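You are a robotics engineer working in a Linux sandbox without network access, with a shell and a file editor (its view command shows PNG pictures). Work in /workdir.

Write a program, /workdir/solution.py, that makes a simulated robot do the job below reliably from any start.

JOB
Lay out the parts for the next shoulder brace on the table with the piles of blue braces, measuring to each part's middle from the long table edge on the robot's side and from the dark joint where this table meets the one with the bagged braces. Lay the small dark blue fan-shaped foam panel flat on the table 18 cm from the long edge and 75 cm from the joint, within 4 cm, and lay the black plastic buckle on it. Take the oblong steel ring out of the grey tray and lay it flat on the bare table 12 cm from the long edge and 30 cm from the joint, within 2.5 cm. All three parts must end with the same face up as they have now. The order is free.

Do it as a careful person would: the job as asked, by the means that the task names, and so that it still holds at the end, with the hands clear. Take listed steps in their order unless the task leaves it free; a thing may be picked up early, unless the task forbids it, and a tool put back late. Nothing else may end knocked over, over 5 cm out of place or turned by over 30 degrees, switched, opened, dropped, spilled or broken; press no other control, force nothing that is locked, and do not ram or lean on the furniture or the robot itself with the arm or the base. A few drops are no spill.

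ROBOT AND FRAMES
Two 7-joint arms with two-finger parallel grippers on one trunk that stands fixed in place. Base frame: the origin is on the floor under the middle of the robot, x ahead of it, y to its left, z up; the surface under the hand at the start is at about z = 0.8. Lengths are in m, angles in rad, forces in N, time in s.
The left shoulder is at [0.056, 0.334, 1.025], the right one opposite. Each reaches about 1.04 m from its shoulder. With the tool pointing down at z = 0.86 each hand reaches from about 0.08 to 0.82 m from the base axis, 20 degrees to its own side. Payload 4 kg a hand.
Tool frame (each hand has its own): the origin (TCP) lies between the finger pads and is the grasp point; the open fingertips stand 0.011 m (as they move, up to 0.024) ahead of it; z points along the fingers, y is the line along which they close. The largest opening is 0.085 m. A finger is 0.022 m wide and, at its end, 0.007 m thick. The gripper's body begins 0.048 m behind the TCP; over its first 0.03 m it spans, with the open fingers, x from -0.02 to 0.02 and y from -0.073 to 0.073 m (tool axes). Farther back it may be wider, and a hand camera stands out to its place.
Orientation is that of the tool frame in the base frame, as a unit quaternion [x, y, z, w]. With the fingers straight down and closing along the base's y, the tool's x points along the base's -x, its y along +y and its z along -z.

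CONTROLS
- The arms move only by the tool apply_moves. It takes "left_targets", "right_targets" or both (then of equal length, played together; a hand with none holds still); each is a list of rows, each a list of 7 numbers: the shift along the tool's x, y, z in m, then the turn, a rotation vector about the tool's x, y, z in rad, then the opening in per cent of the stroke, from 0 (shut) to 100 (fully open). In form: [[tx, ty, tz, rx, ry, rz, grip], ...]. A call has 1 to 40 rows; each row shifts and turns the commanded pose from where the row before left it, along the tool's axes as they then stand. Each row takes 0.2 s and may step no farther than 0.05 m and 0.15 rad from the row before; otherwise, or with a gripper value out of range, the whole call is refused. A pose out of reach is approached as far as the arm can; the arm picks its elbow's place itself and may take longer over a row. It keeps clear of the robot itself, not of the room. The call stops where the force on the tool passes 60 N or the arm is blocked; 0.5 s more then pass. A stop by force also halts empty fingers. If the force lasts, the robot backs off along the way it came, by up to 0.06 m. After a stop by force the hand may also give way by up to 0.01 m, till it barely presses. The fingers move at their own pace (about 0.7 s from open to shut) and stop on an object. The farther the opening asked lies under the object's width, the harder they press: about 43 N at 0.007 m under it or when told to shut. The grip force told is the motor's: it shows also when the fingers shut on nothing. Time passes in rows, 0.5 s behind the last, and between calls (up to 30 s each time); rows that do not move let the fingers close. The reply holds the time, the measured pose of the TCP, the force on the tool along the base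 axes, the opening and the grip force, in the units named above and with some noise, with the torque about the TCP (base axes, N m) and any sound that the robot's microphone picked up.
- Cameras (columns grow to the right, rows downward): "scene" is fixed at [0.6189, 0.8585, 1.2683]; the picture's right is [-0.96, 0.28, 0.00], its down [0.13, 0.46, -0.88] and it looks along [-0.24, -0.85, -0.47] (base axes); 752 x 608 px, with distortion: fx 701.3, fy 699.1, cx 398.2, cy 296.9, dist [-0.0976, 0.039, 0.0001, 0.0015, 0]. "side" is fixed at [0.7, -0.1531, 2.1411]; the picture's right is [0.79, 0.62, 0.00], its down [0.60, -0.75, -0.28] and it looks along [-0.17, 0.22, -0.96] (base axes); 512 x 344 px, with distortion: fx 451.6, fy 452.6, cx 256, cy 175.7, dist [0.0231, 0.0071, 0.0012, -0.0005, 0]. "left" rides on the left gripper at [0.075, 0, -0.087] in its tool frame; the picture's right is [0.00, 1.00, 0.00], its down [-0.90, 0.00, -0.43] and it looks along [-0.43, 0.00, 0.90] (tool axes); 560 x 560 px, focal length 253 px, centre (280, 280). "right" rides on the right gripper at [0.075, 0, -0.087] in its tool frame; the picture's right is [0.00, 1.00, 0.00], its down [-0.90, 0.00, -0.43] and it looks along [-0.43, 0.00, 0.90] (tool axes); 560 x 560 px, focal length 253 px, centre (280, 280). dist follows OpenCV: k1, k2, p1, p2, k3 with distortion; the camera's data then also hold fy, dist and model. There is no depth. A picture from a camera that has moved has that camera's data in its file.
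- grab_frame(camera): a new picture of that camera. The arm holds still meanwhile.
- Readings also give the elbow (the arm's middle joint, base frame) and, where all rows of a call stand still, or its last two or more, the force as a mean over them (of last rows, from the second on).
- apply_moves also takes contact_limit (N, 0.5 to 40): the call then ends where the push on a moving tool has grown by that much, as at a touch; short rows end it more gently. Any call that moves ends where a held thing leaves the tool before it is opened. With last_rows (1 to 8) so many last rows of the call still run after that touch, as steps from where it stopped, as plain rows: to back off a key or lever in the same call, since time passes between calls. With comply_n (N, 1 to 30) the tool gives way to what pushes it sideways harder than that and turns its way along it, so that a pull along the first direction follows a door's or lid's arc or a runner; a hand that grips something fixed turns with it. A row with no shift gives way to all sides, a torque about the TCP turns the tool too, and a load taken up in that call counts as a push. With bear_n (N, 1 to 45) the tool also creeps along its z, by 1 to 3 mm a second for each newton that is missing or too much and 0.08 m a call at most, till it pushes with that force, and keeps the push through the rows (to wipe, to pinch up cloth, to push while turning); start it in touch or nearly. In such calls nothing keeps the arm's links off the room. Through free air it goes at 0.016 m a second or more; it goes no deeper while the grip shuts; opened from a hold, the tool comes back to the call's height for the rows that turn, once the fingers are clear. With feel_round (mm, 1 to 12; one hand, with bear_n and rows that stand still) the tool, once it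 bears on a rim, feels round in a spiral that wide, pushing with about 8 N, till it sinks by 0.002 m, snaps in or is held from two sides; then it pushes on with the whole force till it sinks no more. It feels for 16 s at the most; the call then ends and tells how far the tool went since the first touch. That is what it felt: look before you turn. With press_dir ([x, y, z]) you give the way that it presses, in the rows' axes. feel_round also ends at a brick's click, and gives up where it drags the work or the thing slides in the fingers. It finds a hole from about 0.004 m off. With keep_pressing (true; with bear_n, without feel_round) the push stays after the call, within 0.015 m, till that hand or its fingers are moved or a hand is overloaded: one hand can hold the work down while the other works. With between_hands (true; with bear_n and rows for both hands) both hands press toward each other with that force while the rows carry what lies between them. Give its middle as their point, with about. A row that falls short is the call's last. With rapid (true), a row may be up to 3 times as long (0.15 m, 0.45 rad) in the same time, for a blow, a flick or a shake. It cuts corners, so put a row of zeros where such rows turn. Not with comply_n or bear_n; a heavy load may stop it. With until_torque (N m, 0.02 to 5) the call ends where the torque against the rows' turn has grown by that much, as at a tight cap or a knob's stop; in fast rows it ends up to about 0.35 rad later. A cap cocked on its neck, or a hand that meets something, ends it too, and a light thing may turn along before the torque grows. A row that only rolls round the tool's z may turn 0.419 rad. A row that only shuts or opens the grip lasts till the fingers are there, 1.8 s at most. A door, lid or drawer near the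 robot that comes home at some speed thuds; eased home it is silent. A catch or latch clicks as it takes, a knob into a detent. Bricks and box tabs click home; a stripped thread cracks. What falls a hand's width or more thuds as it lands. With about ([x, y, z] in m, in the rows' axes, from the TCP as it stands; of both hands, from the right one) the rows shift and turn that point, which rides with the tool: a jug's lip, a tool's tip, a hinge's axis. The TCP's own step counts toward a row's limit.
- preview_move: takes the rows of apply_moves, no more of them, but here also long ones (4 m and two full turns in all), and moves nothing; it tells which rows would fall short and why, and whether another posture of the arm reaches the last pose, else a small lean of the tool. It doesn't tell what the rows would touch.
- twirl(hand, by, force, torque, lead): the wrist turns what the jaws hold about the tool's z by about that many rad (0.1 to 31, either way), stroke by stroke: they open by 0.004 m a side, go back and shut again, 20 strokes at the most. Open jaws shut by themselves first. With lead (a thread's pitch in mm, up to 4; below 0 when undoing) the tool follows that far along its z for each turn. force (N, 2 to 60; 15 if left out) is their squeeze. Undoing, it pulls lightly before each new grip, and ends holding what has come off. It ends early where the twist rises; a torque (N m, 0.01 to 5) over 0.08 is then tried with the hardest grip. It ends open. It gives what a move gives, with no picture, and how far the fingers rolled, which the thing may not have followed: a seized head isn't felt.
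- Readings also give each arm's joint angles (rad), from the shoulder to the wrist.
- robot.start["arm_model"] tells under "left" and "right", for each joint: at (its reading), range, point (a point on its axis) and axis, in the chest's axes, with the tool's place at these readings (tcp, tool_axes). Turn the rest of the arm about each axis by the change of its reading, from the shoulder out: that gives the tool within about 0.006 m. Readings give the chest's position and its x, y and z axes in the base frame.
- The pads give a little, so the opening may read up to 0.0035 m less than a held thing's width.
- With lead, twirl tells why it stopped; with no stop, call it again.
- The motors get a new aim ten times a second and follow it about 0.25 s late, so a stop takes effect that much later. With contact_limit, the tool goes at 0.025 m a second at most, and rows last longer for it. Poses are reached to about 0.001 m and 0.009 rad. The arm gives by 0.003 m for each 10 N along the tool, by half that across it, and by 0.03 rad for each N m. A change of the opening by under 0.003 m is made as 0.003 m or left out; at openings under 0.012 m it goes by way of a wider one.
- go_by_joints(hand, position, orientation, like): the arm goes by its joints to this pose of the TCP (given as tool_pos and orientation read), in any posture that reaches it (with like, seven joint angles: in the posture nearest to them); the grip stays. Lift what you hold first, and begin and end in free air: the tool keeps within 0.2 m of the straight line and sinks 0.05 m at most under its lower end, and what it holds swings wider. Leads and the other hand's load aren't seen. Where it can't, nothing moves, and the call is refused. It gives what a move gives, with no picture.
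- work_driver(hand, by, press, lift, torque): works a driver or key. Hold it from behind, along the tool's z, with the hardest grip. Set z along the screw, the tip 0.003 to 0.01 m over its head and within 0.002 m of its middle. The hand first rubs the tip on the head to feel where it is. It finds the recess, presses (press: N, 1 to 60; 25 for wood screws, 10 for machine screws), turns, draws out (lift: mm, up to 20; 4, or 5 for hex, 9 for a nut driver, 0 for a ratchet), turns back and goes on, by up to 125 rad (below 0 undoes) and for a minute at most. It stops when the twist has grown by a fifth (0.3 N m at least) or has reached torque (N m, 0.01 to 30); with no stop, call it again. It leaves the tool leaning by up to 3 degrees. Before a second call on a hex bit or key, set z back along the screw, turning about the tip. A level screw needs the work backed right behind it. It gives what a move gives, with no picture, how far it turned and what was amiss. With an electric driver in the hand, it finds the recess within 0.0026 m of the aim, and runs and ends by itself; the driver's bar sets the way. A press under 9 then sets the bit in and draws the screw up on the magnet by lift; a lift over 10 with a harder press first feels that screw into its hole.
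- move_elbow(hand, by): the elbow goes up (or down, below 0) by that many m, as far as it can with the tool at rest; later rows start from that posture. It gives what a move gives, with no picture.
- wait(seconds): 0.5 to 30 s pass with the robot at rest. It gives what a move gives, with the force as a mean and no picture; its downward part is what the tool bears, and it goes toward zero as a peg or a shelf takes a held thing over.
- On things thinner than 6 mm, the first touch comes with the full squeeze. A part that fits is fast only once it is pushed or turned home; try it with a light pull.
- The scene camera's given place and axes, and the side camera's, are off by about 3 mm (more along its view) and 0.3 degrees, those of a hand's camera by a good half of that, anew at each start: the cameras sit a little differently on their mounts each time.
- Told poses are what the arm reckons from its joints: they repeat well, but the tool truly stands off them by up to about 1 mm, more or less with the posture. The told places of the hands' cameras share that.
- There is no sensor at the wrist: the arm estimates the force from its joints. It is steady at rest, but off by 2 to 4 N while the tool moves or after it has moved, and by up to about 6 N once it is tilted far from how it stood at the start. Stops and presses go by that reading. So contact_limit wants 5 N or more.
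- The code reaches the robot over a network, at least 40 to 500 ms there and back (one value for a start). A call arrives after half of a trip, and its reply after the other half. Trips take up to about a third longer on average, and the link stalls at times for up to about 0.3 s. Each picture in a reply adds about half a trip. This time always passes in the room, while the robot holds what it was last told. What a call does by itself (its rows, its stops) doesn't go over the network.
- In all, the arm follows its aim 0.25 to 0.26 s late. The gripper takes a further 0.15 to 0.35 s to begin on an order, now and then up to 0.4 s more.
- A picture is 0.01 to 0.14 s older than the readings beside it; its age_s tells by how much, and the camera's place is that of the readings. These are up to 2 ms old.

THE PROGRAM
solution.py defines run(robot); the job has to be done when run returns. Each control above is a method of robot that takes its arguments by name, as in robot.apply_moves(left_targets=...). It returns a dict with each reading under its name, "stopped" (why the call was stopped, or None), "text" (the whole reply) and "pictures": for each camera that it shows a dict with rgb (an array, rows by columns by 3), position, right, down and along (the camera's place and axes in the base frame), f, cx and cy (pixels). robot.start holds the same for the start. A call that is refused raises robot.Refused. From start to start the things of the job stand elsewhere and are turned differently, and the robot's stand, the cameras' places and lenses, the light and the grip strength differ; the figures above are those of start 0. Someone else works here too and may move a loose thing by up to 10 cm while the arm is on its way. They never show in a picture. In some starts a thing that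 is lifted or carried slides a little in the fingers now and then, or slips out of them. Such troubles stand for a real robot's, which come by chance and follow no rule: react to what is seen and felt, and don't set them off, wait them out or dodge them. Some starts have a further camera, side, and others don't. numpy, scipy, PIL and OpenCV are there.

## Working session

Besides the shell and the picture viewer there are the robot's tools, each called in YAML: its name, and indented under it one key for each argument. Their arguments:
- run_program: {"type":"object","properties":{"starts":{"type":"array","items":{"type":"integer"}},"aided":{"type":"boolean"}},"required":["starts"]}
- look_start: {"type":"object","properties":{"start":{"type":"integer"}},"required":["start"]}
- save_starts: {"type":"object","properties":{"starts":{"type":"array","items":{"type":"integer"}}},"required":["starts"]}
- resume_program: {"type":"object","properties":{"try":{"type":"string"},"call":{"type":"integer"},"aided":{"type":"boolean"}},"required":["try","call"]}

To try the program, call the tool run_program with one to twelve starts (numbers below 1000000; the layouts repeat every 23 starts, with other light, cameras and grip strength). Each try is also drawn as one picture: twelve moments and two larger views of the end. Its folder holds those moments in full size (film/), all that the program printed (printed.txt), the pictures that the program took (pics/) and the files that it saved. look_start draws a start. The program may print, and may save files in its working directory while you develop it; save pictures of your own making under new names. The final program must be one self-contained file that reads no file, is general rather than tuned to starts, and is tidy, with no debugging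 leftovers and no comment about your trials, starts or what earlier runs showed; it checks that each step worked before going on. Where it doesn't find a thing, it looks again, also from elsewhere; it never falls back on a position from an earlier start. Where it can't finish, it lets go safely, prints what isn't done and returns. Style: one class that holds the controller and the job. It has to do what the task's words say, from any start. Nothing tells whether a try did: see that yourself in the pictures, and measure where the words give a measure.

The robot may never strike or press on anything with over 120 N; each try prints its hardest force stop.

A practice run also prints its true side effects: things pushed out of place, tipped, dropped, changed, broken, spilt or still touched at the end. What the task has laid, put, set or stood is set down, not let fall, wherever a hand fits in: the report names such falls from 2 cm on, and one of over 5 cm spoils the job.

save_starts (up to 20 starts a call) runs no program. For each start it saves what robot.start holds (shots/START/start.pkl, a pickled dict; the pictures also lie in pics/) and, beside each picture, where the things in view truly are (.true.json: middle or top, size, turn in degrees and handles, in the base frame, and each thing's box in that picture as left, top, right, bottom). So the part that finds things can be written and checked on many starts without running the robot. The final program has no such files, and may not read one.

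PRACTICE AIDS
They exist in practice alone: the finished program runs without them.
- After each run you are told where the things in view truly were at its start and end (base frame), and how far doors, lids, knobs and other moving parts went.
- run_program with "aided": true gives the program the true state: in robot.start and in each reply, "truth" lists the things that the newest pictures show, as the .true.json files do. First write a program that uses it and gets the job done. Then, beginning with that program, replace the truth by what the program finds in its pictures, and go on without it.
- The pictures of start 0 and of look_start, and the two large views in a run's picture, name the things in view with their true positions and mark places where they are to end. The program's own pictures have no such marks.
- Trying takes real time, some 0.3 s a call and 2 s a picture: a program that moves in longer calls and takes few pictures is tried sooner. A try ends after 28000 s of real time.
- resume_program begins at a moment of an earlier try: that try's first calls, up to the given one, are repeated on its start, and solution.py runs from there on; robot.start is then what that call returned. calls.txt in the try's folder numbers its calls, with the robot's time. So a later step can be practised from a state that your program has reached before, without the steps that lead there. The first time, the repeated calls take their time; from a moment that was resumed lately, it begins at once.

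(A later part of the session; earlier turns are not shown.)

```bash
cd /workdir; cat > tab.py <<'E'
import pickle, json, glob, sys
for s in sorted(int(p.split('/')[1]) for p in glob.glob('shots/*/start.pkl')):
    d=pickle.load(open(f'shots/{s}/start.pkl','rb'))
    th={}
    for f in glob.glob(f'shots/{s}/pics/*.true.json'):
        for t in json.load(open(f))['things']: th[t['name']]=t
    print(s, list(d['pictures']), d['left_tool_pos'], d['right_tool_pos'], d['chest position'], d['chest axes'][0], d['pictures']['scene']['position'])
    for n,t in th.items(): print('    ',n,t['centre'],t['size'],t['yaw'],t['tilt'],t['foot_top_z'])
E
python3 tab.py
```

```text
0 ['scene', 'right', 'left', 'side'] [0.458, 0.2935, 1.0692] [0.4519, -0.0856, 1.0496] [0.0001, -0.0001, 1.0249] [1.0, 0.0, 0.0] [0.6189 0.8585 1.2683]
     foam panel [0.481, 0.14, 0.805] [0.238, 0.19, 0.009] 0.0 0 [0.8, 0.809]
     buckle [0.671, 0.338, 0.805] [0.072, 0.034, 0.011] -69.0 0 [0.8, 0.811]
     strap ring [0.55, -0.28, 0.806] [0.046, 0.022, 0.005] 0.0 0 [0.804, 0.809]
     marker pen [0.55, 0.31, 0.809] [0.135, 0.02, 0.018] 0.0 0 [0.8, 0.818]
     empty grey tray [0.55, -0.28, 0.817] [0.13, 0.16, 0.035] 0.0 0 [0.8, 0.835]
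     blue date stamp [0.668, 0.191, 0.825] [0.103, 0.042, 0.05] -42.0 0 [0.8, 0.85]
     pen [0.585, 0.52, 0.805] [0.142, 0.012, 0.01] -17.0 0 [0.8, 0.81]
1 ['scene', 'right', 'left', 'side'] [0.4884, 0.2381, 1.0574] [0.4462, -0.1106, 1.0421] [0.0001, -0.0001, 1.0249] [1.0, 0.0, 0.0] [1.1375 0.4468 1.2745]
     foam panel [0.495, 0.006, 0.805] [0.238, 0.19, 0.009] -86.0 0 [0.8, 0.809]
     buckle [0.441, 0.42, 0.805] [0.072, 0.034, 0.011] 129.0 0 [0.8, 0.811]
     strap ring [0.55, -0.33, 0.806] [0.046, 0.022, 0.005] 0.0 0 [0.804, 0.809]
     marker pen [0.55, 0.26, 0.809] [0.135, 0.02, 0.018] 0.0 0 [0.8, 0.818]
     blue date stamp [0.668, 0.141, 0.825] [0.103, 0.042, 0.05] -42.0 0 [0.8, 0.85]
     empty grey tray [0.55, -0.33, 0.817] [0.13, 0.16, 0.035] 0.0 0 [0.8, 0.835]
     pen [0.585, 0.47, 0.805] [0.142, 0.012, 0.01] -17.0 0 [0.8, 0.81]
2 ['scene', 'right', 'left', 'side'] [0.4652, 0.28, 1.0944] [0.4544, -0.0701, 1.0776] [0.0002, -0.0, 1.0249] [1.0, 0.0, 0.0] [0.216  0.8144 1.2804]
     foam panel [0.481, 0.09, 0.805] [0.238, 0.19, 0.009] 0.0 0 [0.8, 0.809]
     buckle [0.465, 0.366, 0.805] [0.072, 0.034, 0.011] -116.0 0 [0.8, 0.811]
     strap ring [0.55, -0.33, 0.806] [0.046, 0.022, 0.005] 0.0 0 [0.804, 0.809]
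     marker pen [0.55, 0.26, 0.809] [0.135, 0.02, 0.018] 0.0 0 [0.8, 0.818]
     blue date stamp [0.668, 0.141, 0.825] [0.103, 0.042, 0.05] -42.0 0 [0.8, 0.85]
     pen [0.585, 0.47, 0.805] [0.142, 0.012, 0.01] -17.0 0 [0.8, 0.81]
     empty grey tray [0.55, -0.33, 0.817] [0.13, 0.16, 0.035] 0.0 0 [0.8, 0.835]
3 ['scene', 'right', 'left', 'side'] [0.4323, 0.1568, 1.1069] [0.4282, -0.1677, 1.0847] [0.0001, 0.0001, 1.0248] [1.0, 0.0, 0.0] [ 0.3818 -0.8372  1.0965]
     foam panel [0.491, -0.012, 0.805] [0.238, 0.19, 0.009] 86.0 0 [0.8, 0.809]
     buckle [0.546, 0.184, 0.805] [0.072, 0.034, 0.011] -23.0 0 [0.8, 0.811]
     strap ring [0.55, -0.33, 0.806] [0.046, 0.022, 0.005] 0.0 0 [0.804, 0.809]
     marker pen [0.55, 0.26, 0.809] [0.135, 0.02, 0.018] 0.0 0 [0.8, 0.818]
     empty grey tray [0.55, -0.33, 0.817] [0.13, 0.16, 0.035] 0.0 0 [0.8, 0.835]
     blue date stamp [0.668, 0.141, 0.825] [0.103, 0.042, 0.05] -42.0 0 [0.8, 0.85]
4 ['scene', 'right', 'left', 'side'] [0.455, 0.2959, 1.1024] [0.4477, -0.1058, 1.1082] [0.0, 0.0, 1.0248] [1.0, 0.0, 0.0] [1.1662 0.315  1.2768]
     foam panel [0.463, 0.171, 0.805] [0.238, 0.19, 0.009] -11.0 0 [0.8, 0.809]
     buckle [0.506, 0.385, 0.805] [0.072, 0.034, 0.011] 115.0 0 [0.8, 0.811]
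     strap ring [0.55, -0.28, 0.806] [0.046, 0.022, 0.005] 0.0 0 [0.804, 0.809]
     marker pen [0.55, 0.31, 0.809] [0.135, 0.02, 0.018] 0.0 0 [0.8, 0.818]
     empty grey tray [0.55, -0.28, 0.817] [0.13, 0.16, 0.035] 0.0 0 [0.8, 0.835]
     blue date stamp [0.668, 0.191, 0.825] [0.103, 0.042, 0.05] -42.0 0 [0.8, 0.85]
     pen [0.585, 0.52, 0.805] [0.142, 0.012, 0.01] -17.0 0 [0.8, 0.81]
5 ['scene', 'right', 'left', 'side'] [0.5194, 0.3518, 1.0715] [0.4441, -0.1191, 1.1132] [0.0, -0.0001, 1.0248] [1.0, 0.0, 0.0] [ 1.1559 -0.4115  1.173 ]
     foam panel [0.447, -0.001, 0.805] [0.238, 0.19, 0.009] -93.0 0 [0.8, 0.809]
     buckle [0.675, 0.315, 0.805] [0.072, 0.034, 0.011] -146.0 0 [0.8, 0.811]
     strap ring [0.55, -0.28, 0.806] [0.046, 0.022, 0.005] 0.0 0 [0.804, 0.809]
     marker pen [0.55, 0.31, 0.809] [0.135, 0.02, 0.018] 0.0 0 [0.8, 0.818]
     pen [0.585, 0.52, 0.805] [0.142, 0.012, 0.01] -17.0 0 [0.8, 0.81]
     blue date stamp [0.668, 0.191, 0.825] [0.103, 0.042, 0.05] -42.0 0 [0.8, 0.85]
     empty grey tray [0.55, -0.28, 0.817] [0.13, 0.16, 0.035] 0.0 0 [0.8, 0.835]
6 ['scene', 'right', 'left', 'side'] [0.4189, 0.1887, 1.0734] [0.4188, -0.189, 1.0755] [0.0001, 0.0001, 1.0248] [1.0, 0.0, 0.0] [1.3383 0.2595 1.3493]
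     foam panel [0.487, -0.074, 0.805] [0.238, 0.19, 0.009] 89.0 0 [0.8, 0.809]
     buckle [0.653, 0.516, 0.805] [0.072, 0.034, 0.011] -90.0 0 [0.8, 0.811]
     strap ring [0.55, -0.38, 0.806] [0.046, 0.022, 0.005] 0.0 0 [0.804, 0.809]
     marker pen [0.55, 0.21, 0.809] [0.135, 0.02, 0.018] 0.0 0 [0.8, 0.818]
     empty grey tray [0.55, -0.38, 0.817] [0.13, 0.16, 0.035] 0.0 0 [0.8, 0.835]
     blue date stamp [0.668, 0.091, 0.825] [0.103, 0.042, 0.05] -42.0 0 [0.8, 0.85]
     pen [0.585, 0.42, 0.805] [0.142, 0.012, 0.01] -17.0 0 [0.8, 0.81]
7 ['scene', 'right', 'left', 'side'] [0.39, 0.2432, 1.117] [0.4418, -0.127, 1.0573] [-0.0001, 0.0002, 1.0246] [1.0, 0.0, 0.0] [1.3802 1.1152 1.3968]
     foam panel [0.481, 0.09, 0.805] [0.238, 0.19, 0.009] 0.0 0 [0.8, 0.809]
     buckle [0.822, 0.538, 0.805] [0.072, 0.034, 0.011] 28.0 0 [0.8, 0.811]
     strap ring [0.55, -0.33, 0.806] [0.046, 0.022, 0.005] 0.0 0 [0.804, 0.809]
     empty grey tray [0.55, -0.33, 0.817] [0.13, 0.16, 0.035] 0.0 0 [0.8, 0.835]
     marker pen [0.55, 0.26, 0.809] [0.135, 0.02, 0.018] 0.0 0 [0.8, 0.818]
     blue date stamp [0.668, 0.141, 0.825] [0.103, 0.042, 0.05] -42.0 0 [0.8, 0.85]
     pen [0.585, 0.47, 0.805] [0.142, 0.012, 0.01] -17.0 0 [0.8, 0.81]
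8 ['scene', 'right', 'left', 'side'] [0.463, 0.2837, 1.0195] [0.4403, -0.1319, 1.0974] [-0.0001, -0.0001, 1.0247] [1.0, 0.0, 0.0] [ 0.8596 -0.7512  1.2378]
     foam panel [0.531, 0.09, 0.805] [0.238, 0.19, 0.009] 0.0 0 [0.8, 0.809]
     buckle [0.751, 0.25, 0.805] [0.072, 0.034, 0.011] -84.0 0 [0.8, 0.811]
     strap ring [0.6, -0.33, 0.806] [0.046, 0.022, 0.005] 0.0 0 [0.804, 0.809]
     marker pen [0.6, 0.26, 0.809] [0.135, 0.02, 0.018] 0.0 0 [0.8, 0.818]
     pen [0.635, 0.47, 0.805] [0.142, 0.012, 0.01] -17.0 0 [0.8, 0.81]
     blue date stamp [0.718, 0.141, 0.825] [0.103, 0.042, 0.05] -42.0 0 [0.8, 0.85]
     empty grey tray [0.6, -0.33, 0.817] [0.13, 0.16, 0.035] 0.0 0 [0.8, 0.835]
9 ['scene', 'right', 'left', 'side'] [0.4014, 0.2239, 1.0954] [0.4497, -0.0957, 1.1031] [-0.0, 0.0, 1.0249] [1.0, 0.0, 0.0] [0.9442 0.7035 1.298 ]
     foam panel [0.514, -0.061, 0.805] [0.238, 0.19, 0.009] 92.0 0 [0.8, 0.809]
     buckle [0.521, 0.399, 0.805] [0.072, 0.034, 0.011] 105.0 0 [0.8, 0.811]
     strap ring [0.6, -0.33, 0.806] [0.046, 0.022, 0.005] 0.0 0 [0.804, 0.809]
     marker pen [0.6, 0.26, 0.809] [0.135, 0.02, 0.018] 0.0 0 [0.8, 0.818]
     empty grey tray [0.6, -0.33, 0.817] [0.13, 0.16, 0.035] 0.0 0 [0.8, 0.835]
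     blue date stamp [0.718, 0.141, 0.825] [0.103, 0.042, 0.05] -42.0 0 [0.8, 0.85]
     pen [0.635, 0.47, 0.805] [0.142, 0.012, 0.01] -17.0 0 [0.8, 0.81]
10 ['scene', 'right', 'left', 'side'] [0.4777, 0.2594, 1.0568] [0.4277, -0.1678, 1.1124] [-0.0, -0.0001, 1.0248] [1.0, 0.0, 0.0] [ 0.841  -0.7411  1.2257]
     foam panel [0.435, -0.093, 0.805] [0.238, 0.19, 0.009] 104.0 0 [0.8, 0.809]
     buckle [0.646, 0.339, 0.805] [0.072, 0.034, 0.011] -92.0 0 [0.8, 0.811]
     strap ring [0.55, -0.33, 0.806] [0.046, 0.022, 0.005] 0.0 0 [0.804, 0.809]
     marker pen [0.55, 0.26, 0.809] [0.135, 0.02, 0.018] 0.0 0 [0.8, 0.818]
     blue date stamp [0.668, 0.141, 0.825] [0.103, 0.042, 0.05] -42.0 0 [0.8, 0.85]
     pen [0.585, 0.47, 0.805] [0.142, 0.012, 0.01] -17.0 0 [0.8, 0.81]
     empty grey tray [0.55, -0.33, 0.817] [0.13, 0.16, 0.035] 0.0 0 [0.8, 0.835]
11 ['scene', 'right', 'left', 'side'] [0.4574, 0.2932, 1.0234] [0.4475, -0.1068, 1.0681] [0.0001, 0.0002, 1.0249] [1.0, 0.0, 0.0] [ 0.932  -0.6512  1.2192]
     foam panel [0.531, 0.09, 0.805] [0.238, 0.19, 0.009] 0.0 0 [0.8, 0.809]
     buckle [0.577, 0.313, 0.805] [0.072, 0.034, 0.011] 157.0 0 [0.8, 0.811]
     strap ring [0.6, -0.33, 0.806] [0.046, 0.022, 0.005] 0.0 0 [0.804, 0.809]
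     marker pen [0.6, 0.26, 0.809] [0.135, 0.02, 0.018] 0.0 0 [0.8, 0.818]
     pen [0.635, 0.47, 0.805] [0.142, 0.012, 0.01] -17.0 0 [0.8, 0.81]
     blue date stamp [0.718, 0.141, 0.825] [0.103, 0.042, 0.05] -42.0 0 [0.8, 0.85]
     empty grey tray [0.6, -0.33, 0.817] [0.13, 0.16, 0.035] 0.0 0 [0.8, 0.835]
12 ['scene', 'right', 'left', 'side'] [0.4325, 0.3294, 1.1194] [0.4522, -0.0809, 1.0282] [0.0001, -0.0001, 1.0248] [1.0, 0.0, 0.0] [0.8233 0.7849 1.2043]
     foam panel [0.494, 0.15, 0.805] [0.238, 0.19, 0.009] 90.0 0 [0.8, 0.809]
     buckle [0.475, 0.401, 0.805] [0.072, 0.034, 0.011] -152.0 0 [0.8, 0.811]
     strap ring [0.55, -0.28, 0.806] [0.046, 0.022, 0.005] 0.0 0 [0.804, 0.809]
     empty grey tray [0.55, -0.28, 0.817] [0.13, 0.16, 0.035] 0.0 0 [0.8, 0.835]
     marker pen [0.55, 0.31, 0.809] [0.135, 0.02, 0.018] 0.0 0 [0.8, 0.818]
     pen [0.585, 0.52, 0.805] [0.142, 0.012, 0.01] -17.0 0 [0.8, 0.81]
     blue date stamp [0.668, 0.191, 0.825] [0.103, 0.042, 0.05] -42.0 0 [0.8, 0.85]
13 ['scene', 'right', 'left', 'side'] [0.5244, 0.4136, 1.0169] [0.4493, -0.0995, 1.1074] [-0.0001, -0.0, 1.0248] [1.0, 0.0, 0.0] [ 0.9216 -1.0613  1.1465]
     foam panel [0.511, 0.13, 0.805] [0.238, 0.19, 0.009] -167.0 0 [0.8, 0.809]
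     buckle [0.624, 0.436, 0.805] [0.072, 0.034, 0.011] -134.0 0 [0.8, 0.811]
     strap ring [0.6, -0.28, 0.806] [0.046, 0.022, 0.005] 0.0 0 [0.804, 0.809]
     marker pen [0.6, 0.31, 0.809] [0.135, 0.02, 0.018] 0.0 0 [0.8, 0.818]
     pen [0.635, 0.52, 0.805] [0.142, 0.012, 0.01] -17.0 0 [0.8, 0.81]
     blue date stamp [0.718, 0.191, 0.825] [0.103, 0.042, 0.05] -42.0 0 [0.8, 0.85]
     empty grey tray [0.6, -0.28, 0.817] [0.13, 0.16, 0.035] 0.0 0 [0.8, 0.835]
14 ['scene', 'right', 'left', 'side'] [0.4424, 0.3149, 1.1067] [0.4358, -0.1466, 1.0517] [-0.0001, -0.0002, 1.0247] [1.0, 0.0, 0.0] [ 0.7978 -0.8592  1.1153]
     foam panel [0.517, -0.035, 0.805] [0.238, 0.19, 0.009] 176.0 0 [0.8, 0.809]
     buckle [0.751, 0.539, 0.805] [0.072, 0.034, 0.011] 47.0 0 [0.8, 0.811]
     strap ring [0.55, -0.33, 0.806] [0.046, 0.022, 0.005] 0.0 0 [0.804, 0.809]
     marker pen [0.55, 0.26, 0.809] [0.135, 0.02, 0.018] 0.0 0 [0.8, 0.818]
     empty grey tray [0.55, -0.33, 0.817] [0.13, 0.16, 0.035] 0.0 0 [0.8, 0.835]
     pen [0.585, 0.47, 0.805] [0.142, 0.012, 0.01] -17.0 0 [0.8, 0.81]
     blue date stamp [0.668, 0.141, 0.825] [0.103, 0.042, 0.05] -42.0 0 [0.8, 0.85]
15 ['scene', 'right', 'left', 'side'] [0.5394, 0.4102, 1.0146] [0.4549, -0.0632, 1.1011] [0.0, 0.0001, 1.0249] [1.0, 0.0, 0.0] [1.352  0.364  1.2966]
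     foam panel [0.536, 0.088, 0.805] [0.238, 0.19, 0.009] 85.0 0 [0.8, 0.809]
     buckle [0.628, 0.567, 0.805] [0.072, 0.034, 0.011] -171.0 0 [0.8, 0.811]
     strap ring [0.6, -0.33, 0.806] [0.046, 0.022, 0.005] 0.0 0 [0.804, 0.809]
     pen [0.635, 0.47, 0.805] [0.142, 0.012, 0.01] -17.0 0 [0.8, 0.81]
     marker pen [0.6, 0.26, 0.809] [0.135, 0.02, 0.018] 0.0 0 [0.8, 0.818]
     blue date stamp [0.718, 0.141, 0.825] [0.103, 0.042, 0.05] -42.0 0 [0.8, 0.85]
     empty grey tray [0.6, -0.33, 0.817] [0.13, 0.16, 0.035] 0.0 0 [0.8, 0.835]
16 ['scene', 'right', 'left', 'side'] [0.4672, 0.2764, 1.0641] [0.4488, -0.1001, 1.0742] [-0.0001, -0.0002, 1.0247] [1.0, 0.0, 0.0] [ 0.7992 -0.7889  1.253 ]
     foam panel [0.462, 0.04, 0.805] [0.238, 0.19, 0.009] -93.0 0 [0.8, 0.809]
     buckle [0.742, 0.545, 0.805] [0.072, 0.034, 0.011] -88.0 0 [0.8, 0.811]
     strap ring [0.55, -0.33, 0.806] [0.046, 0.022, 0.005] 0.0 0 [0.804, 0.809]
     marker pen [0.55, 0.26, 0.809] [0.135, 0.02, 0.018] 0.0 0 [0.8, 0.818]
     blue date stamp [0.668, 0.141, 0.825] [0.103, 0.042, 0.05] -42.0 0 [0.8, 0.85]
     pen [0.585, 0.47, 0.805] [0.142, 0.012, 0.01] -17.0 0 [0.8, 0.81]
     empty grey tray [0.55, -0.33, 0.817] [0.13, 0.16, 0.035] 0.0 0 [0.8, 0.835]
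17 ['scene', 'right', 'left', 'side'] [0.4236, 0.1788, 1.116] [0.4332, -0.1529, 1.061] [0.0001, -0.0001, 1.0247] [1.0, 0.0, 0.0] [ 0.9035 -0.7172  1.1509]
     foam panel [0.433, 0.05, 0.805] [0.238, 0.19, 0.009] -98.0 0 [0.8, 0.809]
     buckle [0.538, 0.335, 0.805] [0.072, 0.034, 0.011] -60.0 0 [0.8, 0.811]
     strap ring [0.55, -0.38, 0.806] [0.046, 0.022, 0.005] 0.0 0 [0.804, 0.809]
     marker pen [0.55, 0.21, 0.809] [0.135, 0.02, 0.018] 0.0 0 [0.8, 0.818]
     empty grey tray [0.55, -0.38, 0.817] [0.13, 0.16, 0.035] 0.0 0 [0.8, 0.835]
     blue date stamp [0.668, 0.091, 0.825] [0.103, 0.042, 0.05] -42.0 0 [0.8, 0.85]
     pen [0.585, 0.42, 0.805] [0.142, 0.012, 0.01] -17.0 0 [0.8, 0.81]
18 ['scene', 'right', 'left', 'side'] [0.4704, 0.2721, 1.0961] [0.4402, -0.1335, 1.1192] [-0.0001, -0.0001, 1.0249] [1.0, 0.0, 0.0] [1.1641 0.3082 1.2885]
     foam panel [0.446, 0.094, 0.805] [0.238, 0.19, 0.009] 90.0 0 [0.8, 0.809]
     buckle [0.459, 0.383, 0.805] [0.072, 0.034, 0.011] 40.0 0 [0.8, 0.811]
     strap ring [0.55, -0.33, 0.806] [0.046, 0.022, 0.005] 0.0 0 [0.804, 0.809]
     marker pen [0.55, 0.26, 0.809] [0.135, 0.02, 0.018] 0.0 0 [0.8, 0.818]
     blue date stamp [0.668, 0.141, 0.825] [0.103, 0.042, 0.05] -42.0 0 [0.8, 0.85]
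     pen [0.585, 0.47, 0.805] [0.142, 0.012, 0.01] -17.0 0 [0.8, 0.81]
     empty grey tray [0.55, -0.33, 0.817] [0.13, 0.16, 0.035] 0.0 0 [0.8, 0.835]
19 ['scene', 'right', 'left', 'side'] [0.4504, 0.3034, 1.0571] [0.3739, -0.0421, 1.021] [-0.0001, -0.0, 1.0246] [1.0, 0.0, 0.0] [ 0.6558 -0.7407  1.1156]
     foam panel [0.45, 0.109, 0.805] [0.238, 0.19, 0.009] -15.0 0 [0.8, 0.809]
     buckle [0.509, 0.441, 0.805] [0.072, 0.034, 0.011] -154.0 0 [0.8, 0.811]
     strap ring [0.55, -0.28, 0.806] [0.046, 0.022, 0.005] 0.0 0 [0.804, 0.809]
     marker pen [0.55, 0.31, 0.809] [0.135, 0.02, 0.018] 0.0 0 [0.8, 0.818]
     blue date stamp [0.668, 0.191, 0.825] [0.103, 0.042, 0.05] -42.0 0 [0.8, 0.85]
     pen [0.585, 0.52, 0.805] [0.142, 0.012, 0.01] -17.0 0 [0.8, 0.81]
     empty grey tray [0.55, -0.28, 0.817] [0.13, 0.16, 0.035] 0.0 0 [0.8, 0.835]
20 ['scene', 'right', 'left', 'side'] [0.4761, 0.2616, 1.0224] [0.4459, -0.1136, 1.0479] [0.0001, -0.0001, 1.0248] [1.0, 0.0, 0.0] [0.092  0.8649 1.254 ]
     foam panel [0.489, 0.066, 0.805] [0.238, 0.19, 0.009] 89.0 0 [0.8, 0.809]
     buckle [0.71, 0.418, 0.805] [0.072, 0.034, 0.011] 87.0 0 [0.8, 0.811]
     strap ring [0.55, -0.38, 0.806] [0.046, 0.022, 0.005] 0.0 0 [0.804, 0.809]
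     marker pen [0.55, 0.21, 0.809] [0.135, 0.02, 0.018] 0.0 0 [0.8, 0.818]
     pen [0.585, 0.42, 0.805] [0.142, 0.012, 0.01] -17.0 0 [0.8, 0.81]
     blue date stamp [0.668, 0.091, 0.825] [0.103, 0.042, 0.05] -42.0 0 [0.8, 0.85]
     empty grey tray [0.55, -0.38, 0.817] [0.13, 0.16, 0.035] 0.0 0 [0.8, 0.835]
21 ['scene', 'right', 'left', 'side'] [0.4709, 0.2726, 1.0691] [0.5243, -0.1431, 1.0138] [-0.0, 0.0001, 1.025] [1.0, 0.0, 0.0] [1.141  0.3925 1.3046]
     foam panel [0.428, 0.022, 0.805] [0.238, 0.19, 0.009] 88.0 0 [0.8, 0.809]
     buckle [0.674, 0.257, 0.805] [0.072, 0.034, 0.011] -127.0 0 [0.8, 0.811]
     strap ring [0.55, -0.33, 0.806] [0.046, 0.022, 0.005] 0.0 0 [0.804, 0.809]
     marker pen [0.55, 0.26, 0.809] [0.135, 0.02, 0.018] 0.0 0 [0.8, 0.818]
     empty grey tray [0.55, -0.33, 0.817] [0.13, 0.16, 0.035] 0.0 0 [0.8, 0.835]
     blue date stamp [0.668, 0.141, 0.825] [0.103, 0.042, 0.05] -42.0 0 [0.8, 0.85]
     pen [0.585, 0.47, 0.805] [0.142, 0.012, 0.01] -17.0 0 [0.8, 0.81]
22 ['scene', 'right', 'left', 'side'] [0.4014, 0.2241, 1.1114] [0.3729, -0.0483, 1.0363] [-0.0001, -0.0001, 1.0248] [1.0, 0.0, 0.0] [ 1.02   -0.7069  1.2447]
     foam panel [0.531, 0.09, 0.805] [0.238, 0.19, 0.009] 0.0 0 [0.8, 0.809]
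     buckle [0.76, 0.586, 0.805] [0.072, 0.034, 0.011] 47.0 0 [0.8, 0.811]
     strap ring [0.6, -0.33, 0.806] [0.046, 0.022, 0.005] 0.0 0 [0.804, 0.809]
     marker pen [0.6, 0.26, 0.809] [0.135, 0.02, 0.018] 0.0 0 [0.8, 0.818]
     empty grey tray [0.6, -0.33, 0.817] [0.13, 0.16, 0.035] 0.0 0 [0.8, 0.835]
     blue date stamp [0.718, 0.141, 0.825] [0.103, 0.042, 0.05] -42.0 0 [0.8, 0.85]
23 ['scene', 'right', 'left', 'side'] [0.457, 0.2947, 1.0735] [0.3725, -0.0476, 1.0958] [0.0, 0.0001, 1.0245] [1.0, 0.0, 0.0] [ 1.0308 -0.5416  1.2552]
     foam panel [0.481, 0.14, 0.805] [0.238, 0.19, 0.009] 0.0 0 [0.8, 0.809]
     buckle [0.671, 0.338, 0.805] [0.072, 0.034, 0.011] -69.0 0 [0.8, 0.811]
     strap ring [0.55, -0.28, 0.806] [0.046, 0.022, 0.005] 0.0 0 [0.804, 0.809]
     marker pen [0.55, 0.31, 0.809] [0.135, 0.02, 0.018] 0.0 0 [0.8, 0.818]
     blue date stamp [0.668, 0.191, 0.825] [0.103, 0.042, 0.05] -42.0 0 [0.8, 0.85]
     pen [0.585, 0.52, 0.805] [0.142, 0.012, 0.01] -17.0 0 [0.8, 0.81]
     empty grey tray [0.55, -0.28, 0.817] [0.13, 0.16, 0.035] 0.0 0 [0.8, 0.835]
24 ['scene', 'right', 'left', 'side'] [0.4905, 0.2342, 1.0194] [0.4334, -0.1532, 1.09] [0.0, 0.0, 1.0248] [1.0, 0.0, 0.0] [1.1354 0.4704 1.2488]
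     foam panel [0.495, 0.006, 0.805] [0.238, 0.19, 0.009] -86.0 0 [0.8, 0.809]
     buckle [0.441, 0.42, 0.805] [0.072, 0.034, 0.011] 129.0 0 [0.8, 0.811]
     strap ring [0.55, -0.33, 0.806] [0.046, 0.022, 0.005] 0.0 0 [0.804, 0.809]
     marker pen [0.55, 0.26, 0.809] [0.135, 0.02, 0.018] 0.0 0 [0.8, 0.818]
     blue date stamp [0.668, 0.141, 0.825] [0.103, 0.042, 0.05] -42.0 0 [0.8, 0.85]
     pen [0.585, 0.47, 0.805] [0.142, 0.012, 0.01] -17.0 0 [0.8, 0.81]
     empty grey tray [0.55, -0.33, 0.817] [0.13, 0.16, 0.035] 0.0 0 [0.8, 0.835]
25 ['scene', 'right', 'left', 'side'] [0.4594, 0.2907, 1.074] [0.5283, -0.1274, 1.0194] [-0.0, -0.0001, 1.0249] [1.0, 0.0, 0.0] [1.3042 0.714  1.4223]
     foam panel [0.481, 0.09, 0.805] [0.238, 0.19, 0.009] 0.0 0 [0.8, 0.809]
     buckle [0.465, 0.366, 0.805] [0.072, 0.034, 0.011] -116.0 0 [0.8, 0.811]
     strap ring [0.55, -0.33, 0.806] [0.046, 0.022, 0.005] 0.0 0 [0.804, 0.809]
     marker pen [0.55, 0.26, 0.809] [0.135, 0.02, 0.018] 0.0 0 [0.8, 0.818]
     empty grey tray [0.55, -0.33, 0.817] [0.13, 0.16, 0.035] 0.0 0 [0.8, 0.835]
     pen [0.585, 0.47, 0.805] [0.142, 0.012, 0.01] -17.0 0 [0.8, 0.81]
     blue date stamp [0.668, 0.141, 0.825] [0.103, 0.042, 0.05] -42.0 0 [0.8, 0.85]
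```

```bash
cd /workdir; mkdir -p v; cat > mont.py <<'E'
import pickle, sys, cv2, numpy as np
cam=sys.argv[1]; ss=[int(a) for a in sys.argv[3:]]; 
ims=[]
for s in ss:
    d=pickle.load(open(f'shots/{s}/start.pkl','rb'))
    im=d['pictures'][cam]['rgb'][:,:,::-1].copy()
    im=cv2.resize(im,(500,int(500*im.shape[0]/im.shape[1])),interpolation=cv2.INTER_AREA)
    cv2.putText(im,str(s),(5,25),0,0.9,(0,255,255),2)
    ims.append(im)
h=max(i.shape[0] for i in ims)
ims=[np.pad(i,((0,h-i.shape[0]),(0,0),(0,0))) for i in ims]
while len(ims)%4: ims.append(np.zeros_like(ims[0]))
cv2.imwrite(sys.argv[2],np.vstack([np.hstack(ims[i:i+4]) for i in range(0,len(ims),4)]))
E
python3 mont.py left v/l1.png 0 1 2 3 4 5 6 7 8 9 10 11; python3 mont.py left v/l2.png 12 13 14 15 16 17 18 19 20 21 22 23;python3 mont.py right v/r1.png 0 1 2 3 4 5 6 7 8 9 10 11; python3 mont.py scene v/s1.png 0 1 2 3 4 5 6 7 8 9 10 11; python3 mont.py side v/d1.png 0 1 2 3 4 5 6 7 8 9 10 11
```

```text
(no output)
```

View /workdir/v/l1.png

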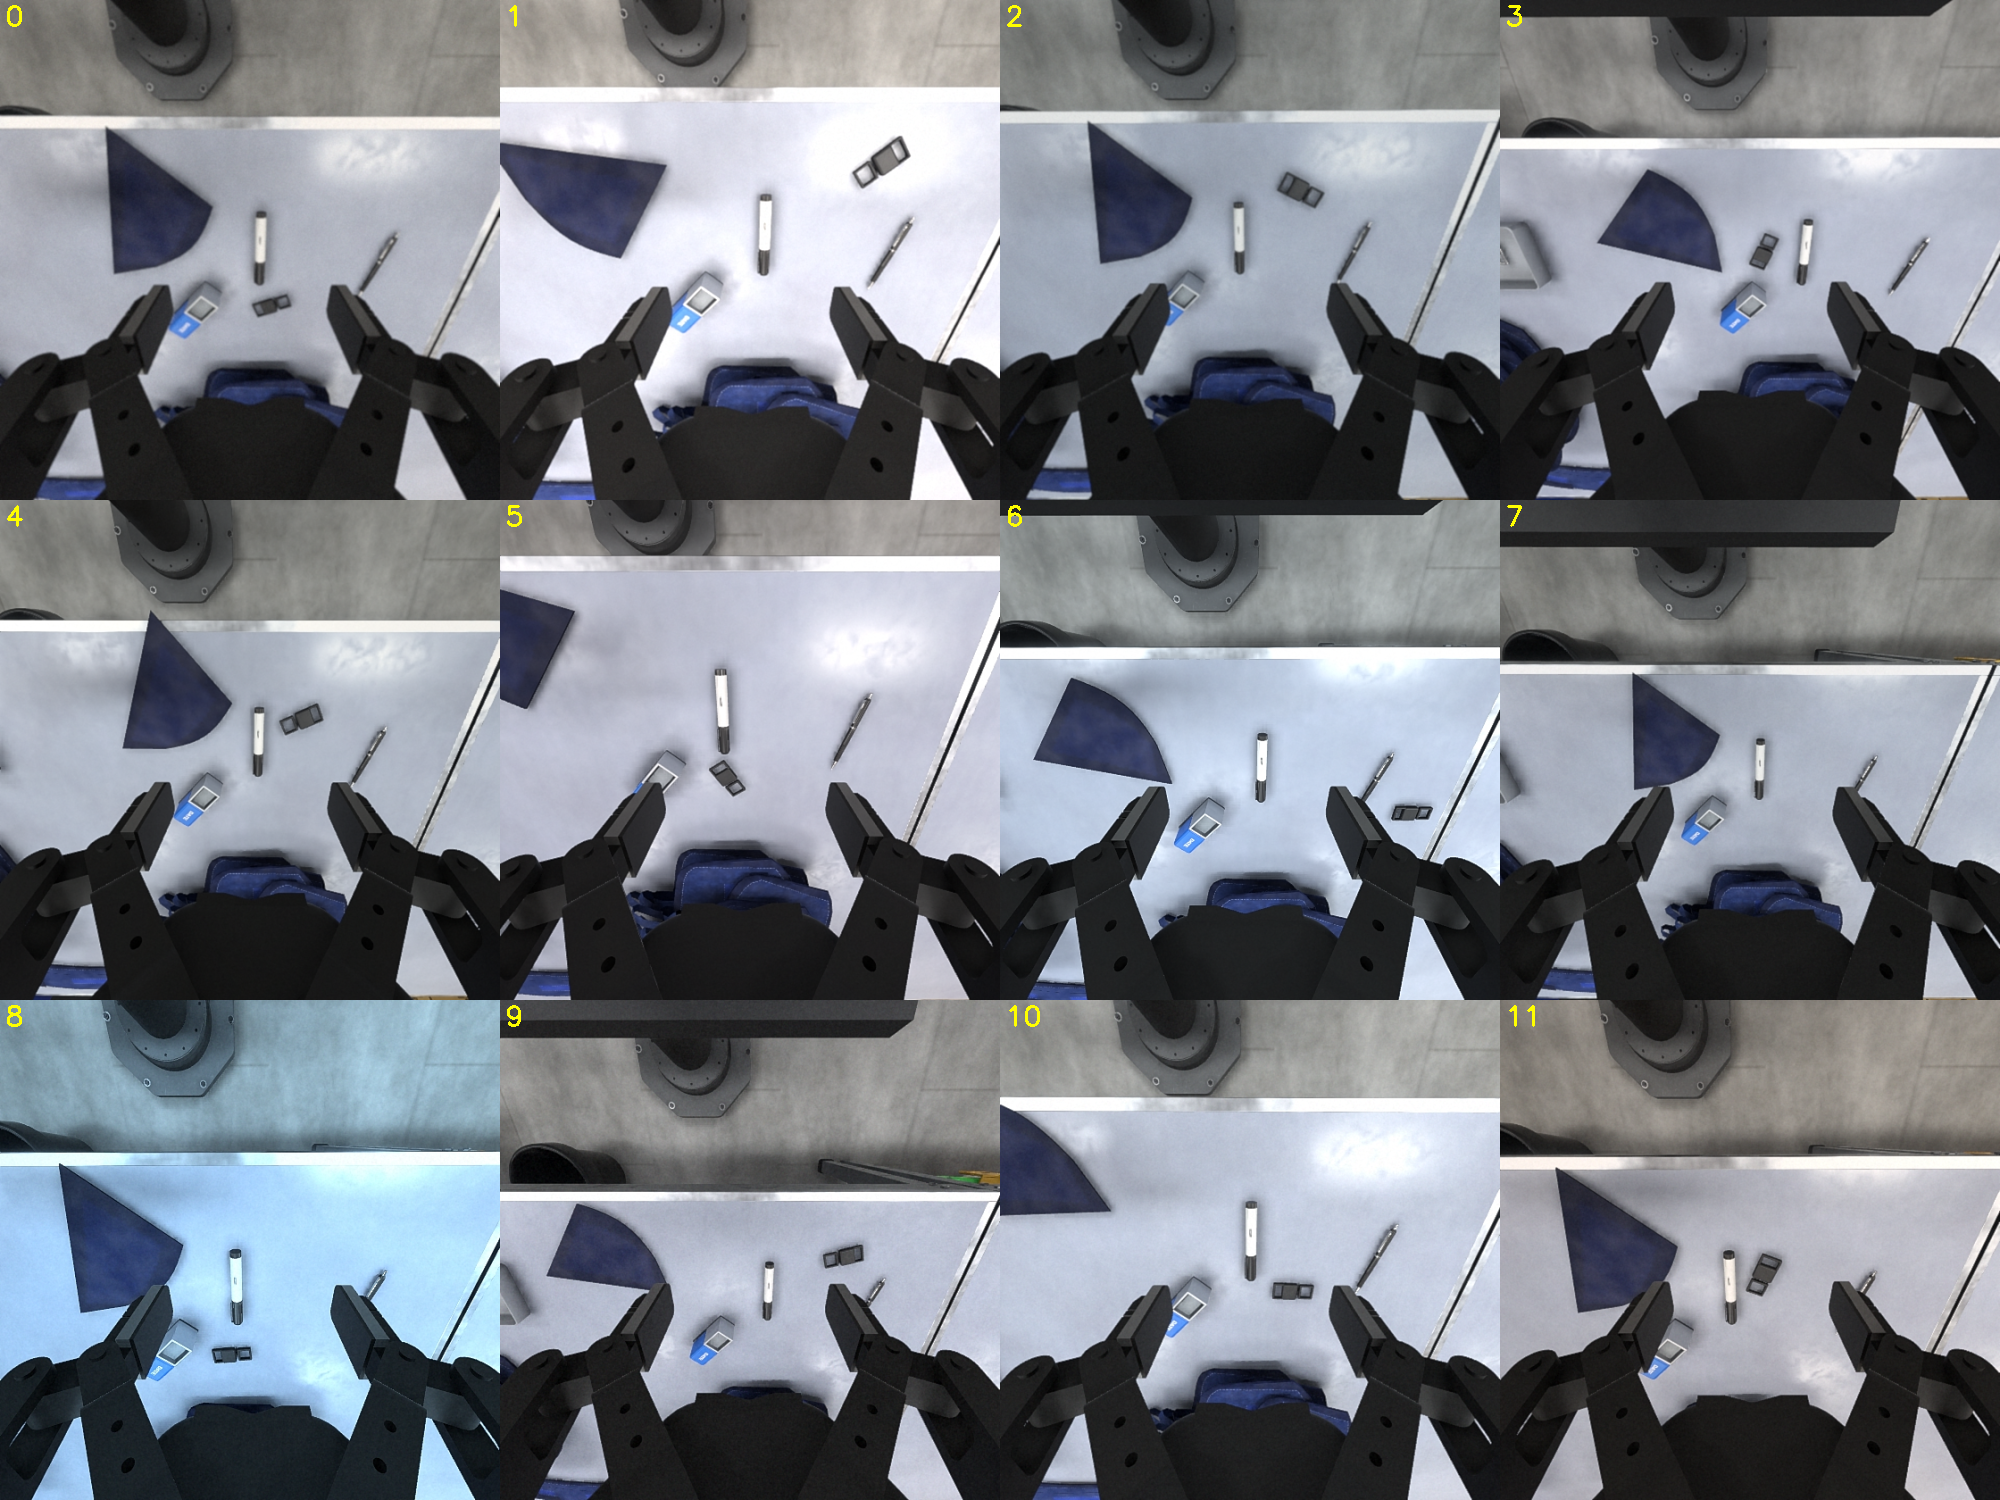

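View /workdir/v/s1.png

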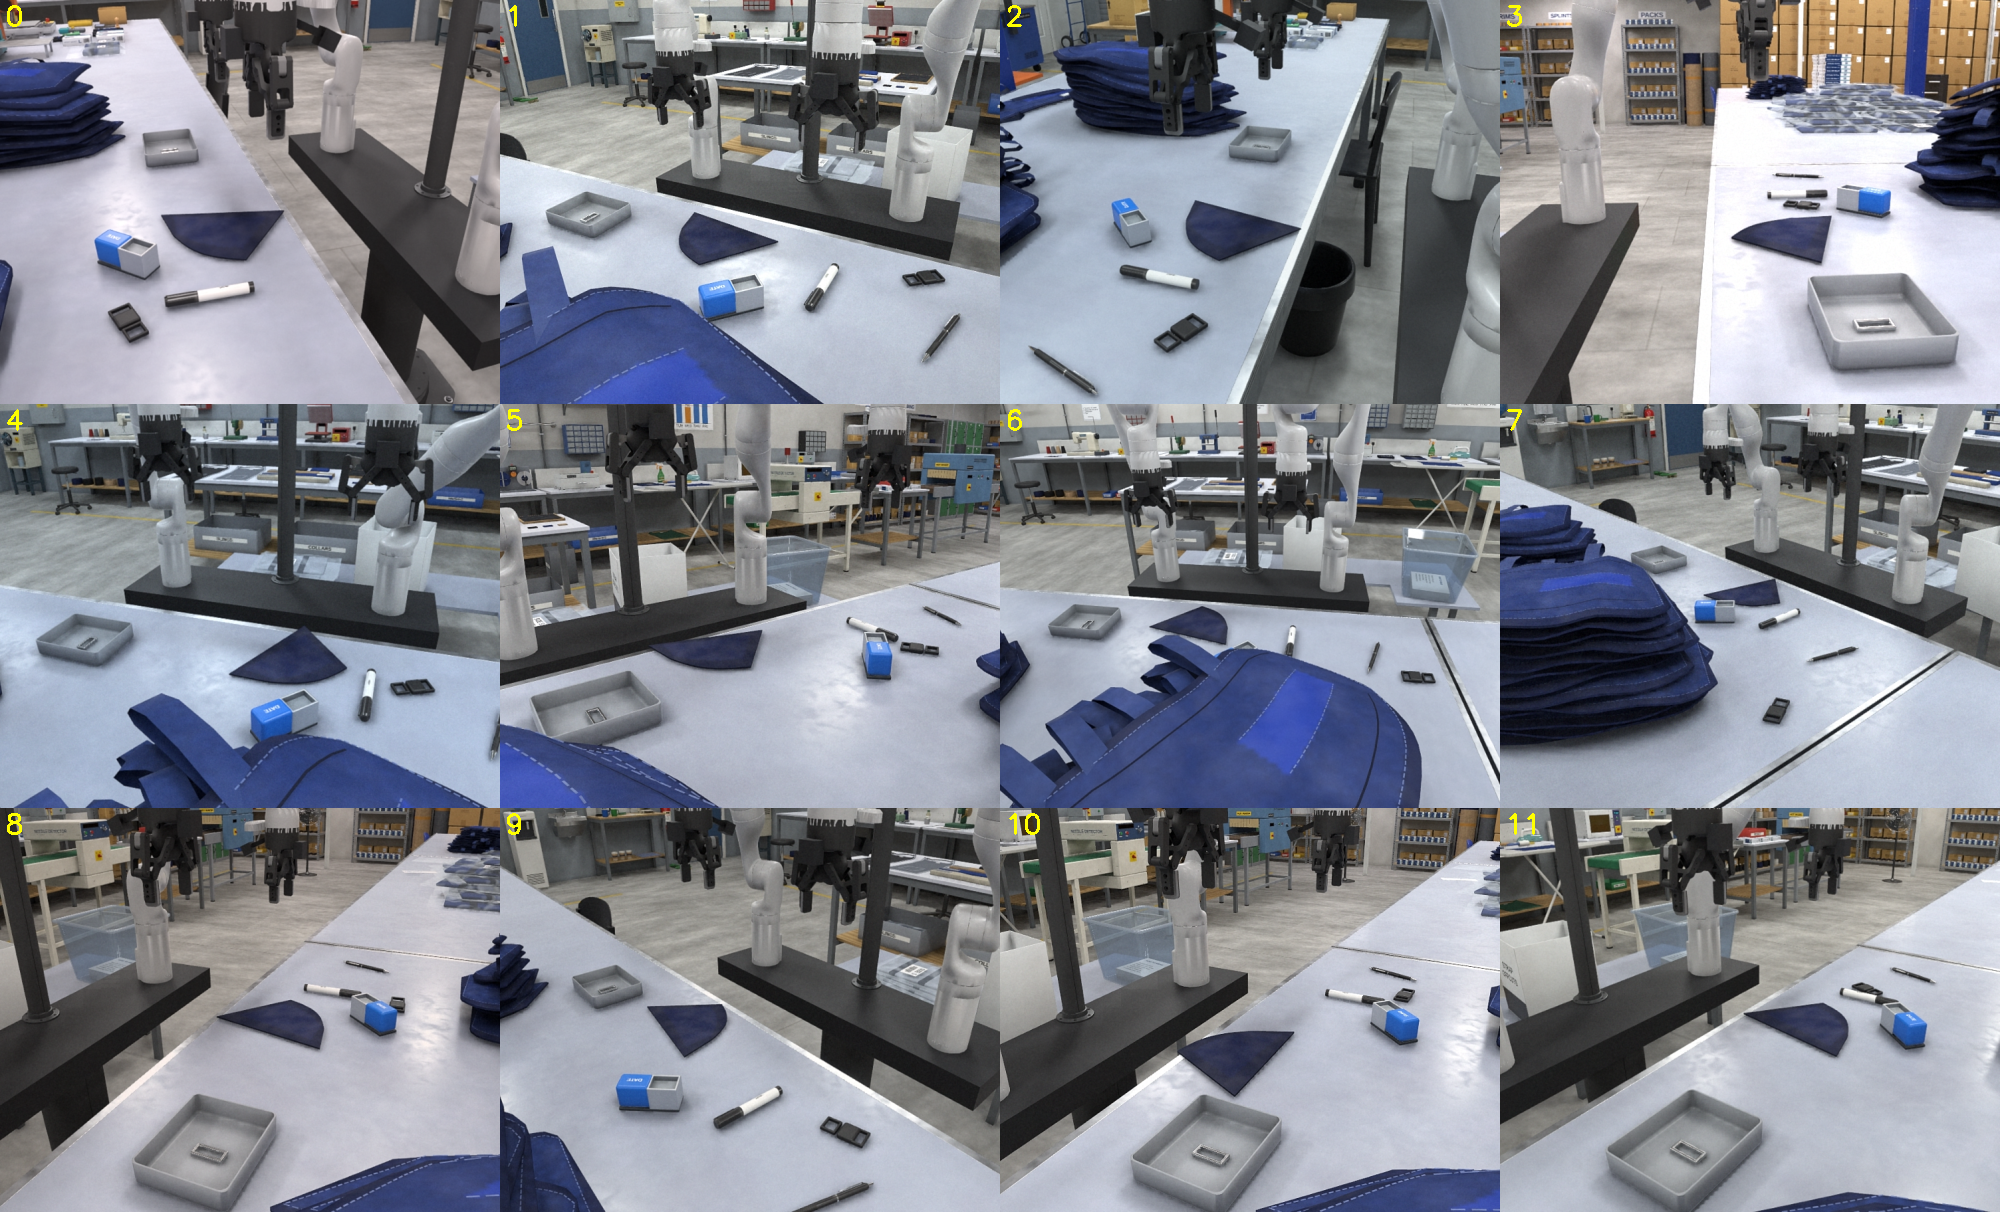

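```bash
cd /workdir; cat > ortho.py <<'E'
import pickle, json, glob, sys, cv2, numpy as np
def project(p, P):
    d=P-np.asarray(p['position'])
    x=d@np.asarray(p['right']); y=d@np.asarray(p['down']); z=d@np.asarray(p['along'])
    z=np.where(z>1e-3,z,np.nan)
    x=x/z;y=y/z
    if p.get('dist') is not None:
        k1,k2,p1,p2,k3=p['dist']; r2=x*x+y*y
        g=1+k1*r2+k2*r2*r2+k3*r2**3
        x,y=x*g+2*p1*x*y+p2*(r2+2*x*x), y*g+p1*(r2+2*y*y)+2*p2*x*y
    return np.stack([p['cx']+p['f']*x, p['cy']+p.get('fy',p['f'])*y],-1)
def ortho(p,x0,x1,y0,y1,res,z=0.8):
    xs=np.arange(x0,x1,res); ys=np.arange(y0,y1,res)
    X,Y=np.meshgrid(xs,ys,indexing='ij')
    uv=np.nan_to_num(project(p,np.stack([X,Y,np.full_like(X,z)],-1)),nan=-10).astype(np.float32)-0.5
    return cv2.remap(p['rgb'],uv[...,0],uv[...,1],cv2.INTER_CUBIC)
if __name__=='__main__':
    s=int(sys.argv[1])
    d=pickle.load(open(f'shots/{s}/start.pkl','rb'))
    ims=[]
    for c in ['left','right','side']:
        im=ortho(d['pictures'][c],0.25,1.0,-0.6,0.9,0.0015)[:,:,::-1].copy()
        for x in np.arange(0.25,1.0,0.1):
            r=int(round((x-0.25)/0.0015)); im[r,::6]=(0,0,255); cv2.putText(im,f'{x:.2f}',(0,r+12),0,0.4,(0,255,255))
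        for y in np.arange(-0.6,0.9,0.1):
            r=int(round((y+0.6)/0.0015)); im[::6,r]=(0,0,255); cv2.putText(im,f'{y:.1f}',(r,25),0,0.4,(0,255,255))
        ims.append(im)
    cv2.imwrite('v/o.png',np.vstack(ims))
E
python3 ortho.py 7
```

```text
(no output)
```

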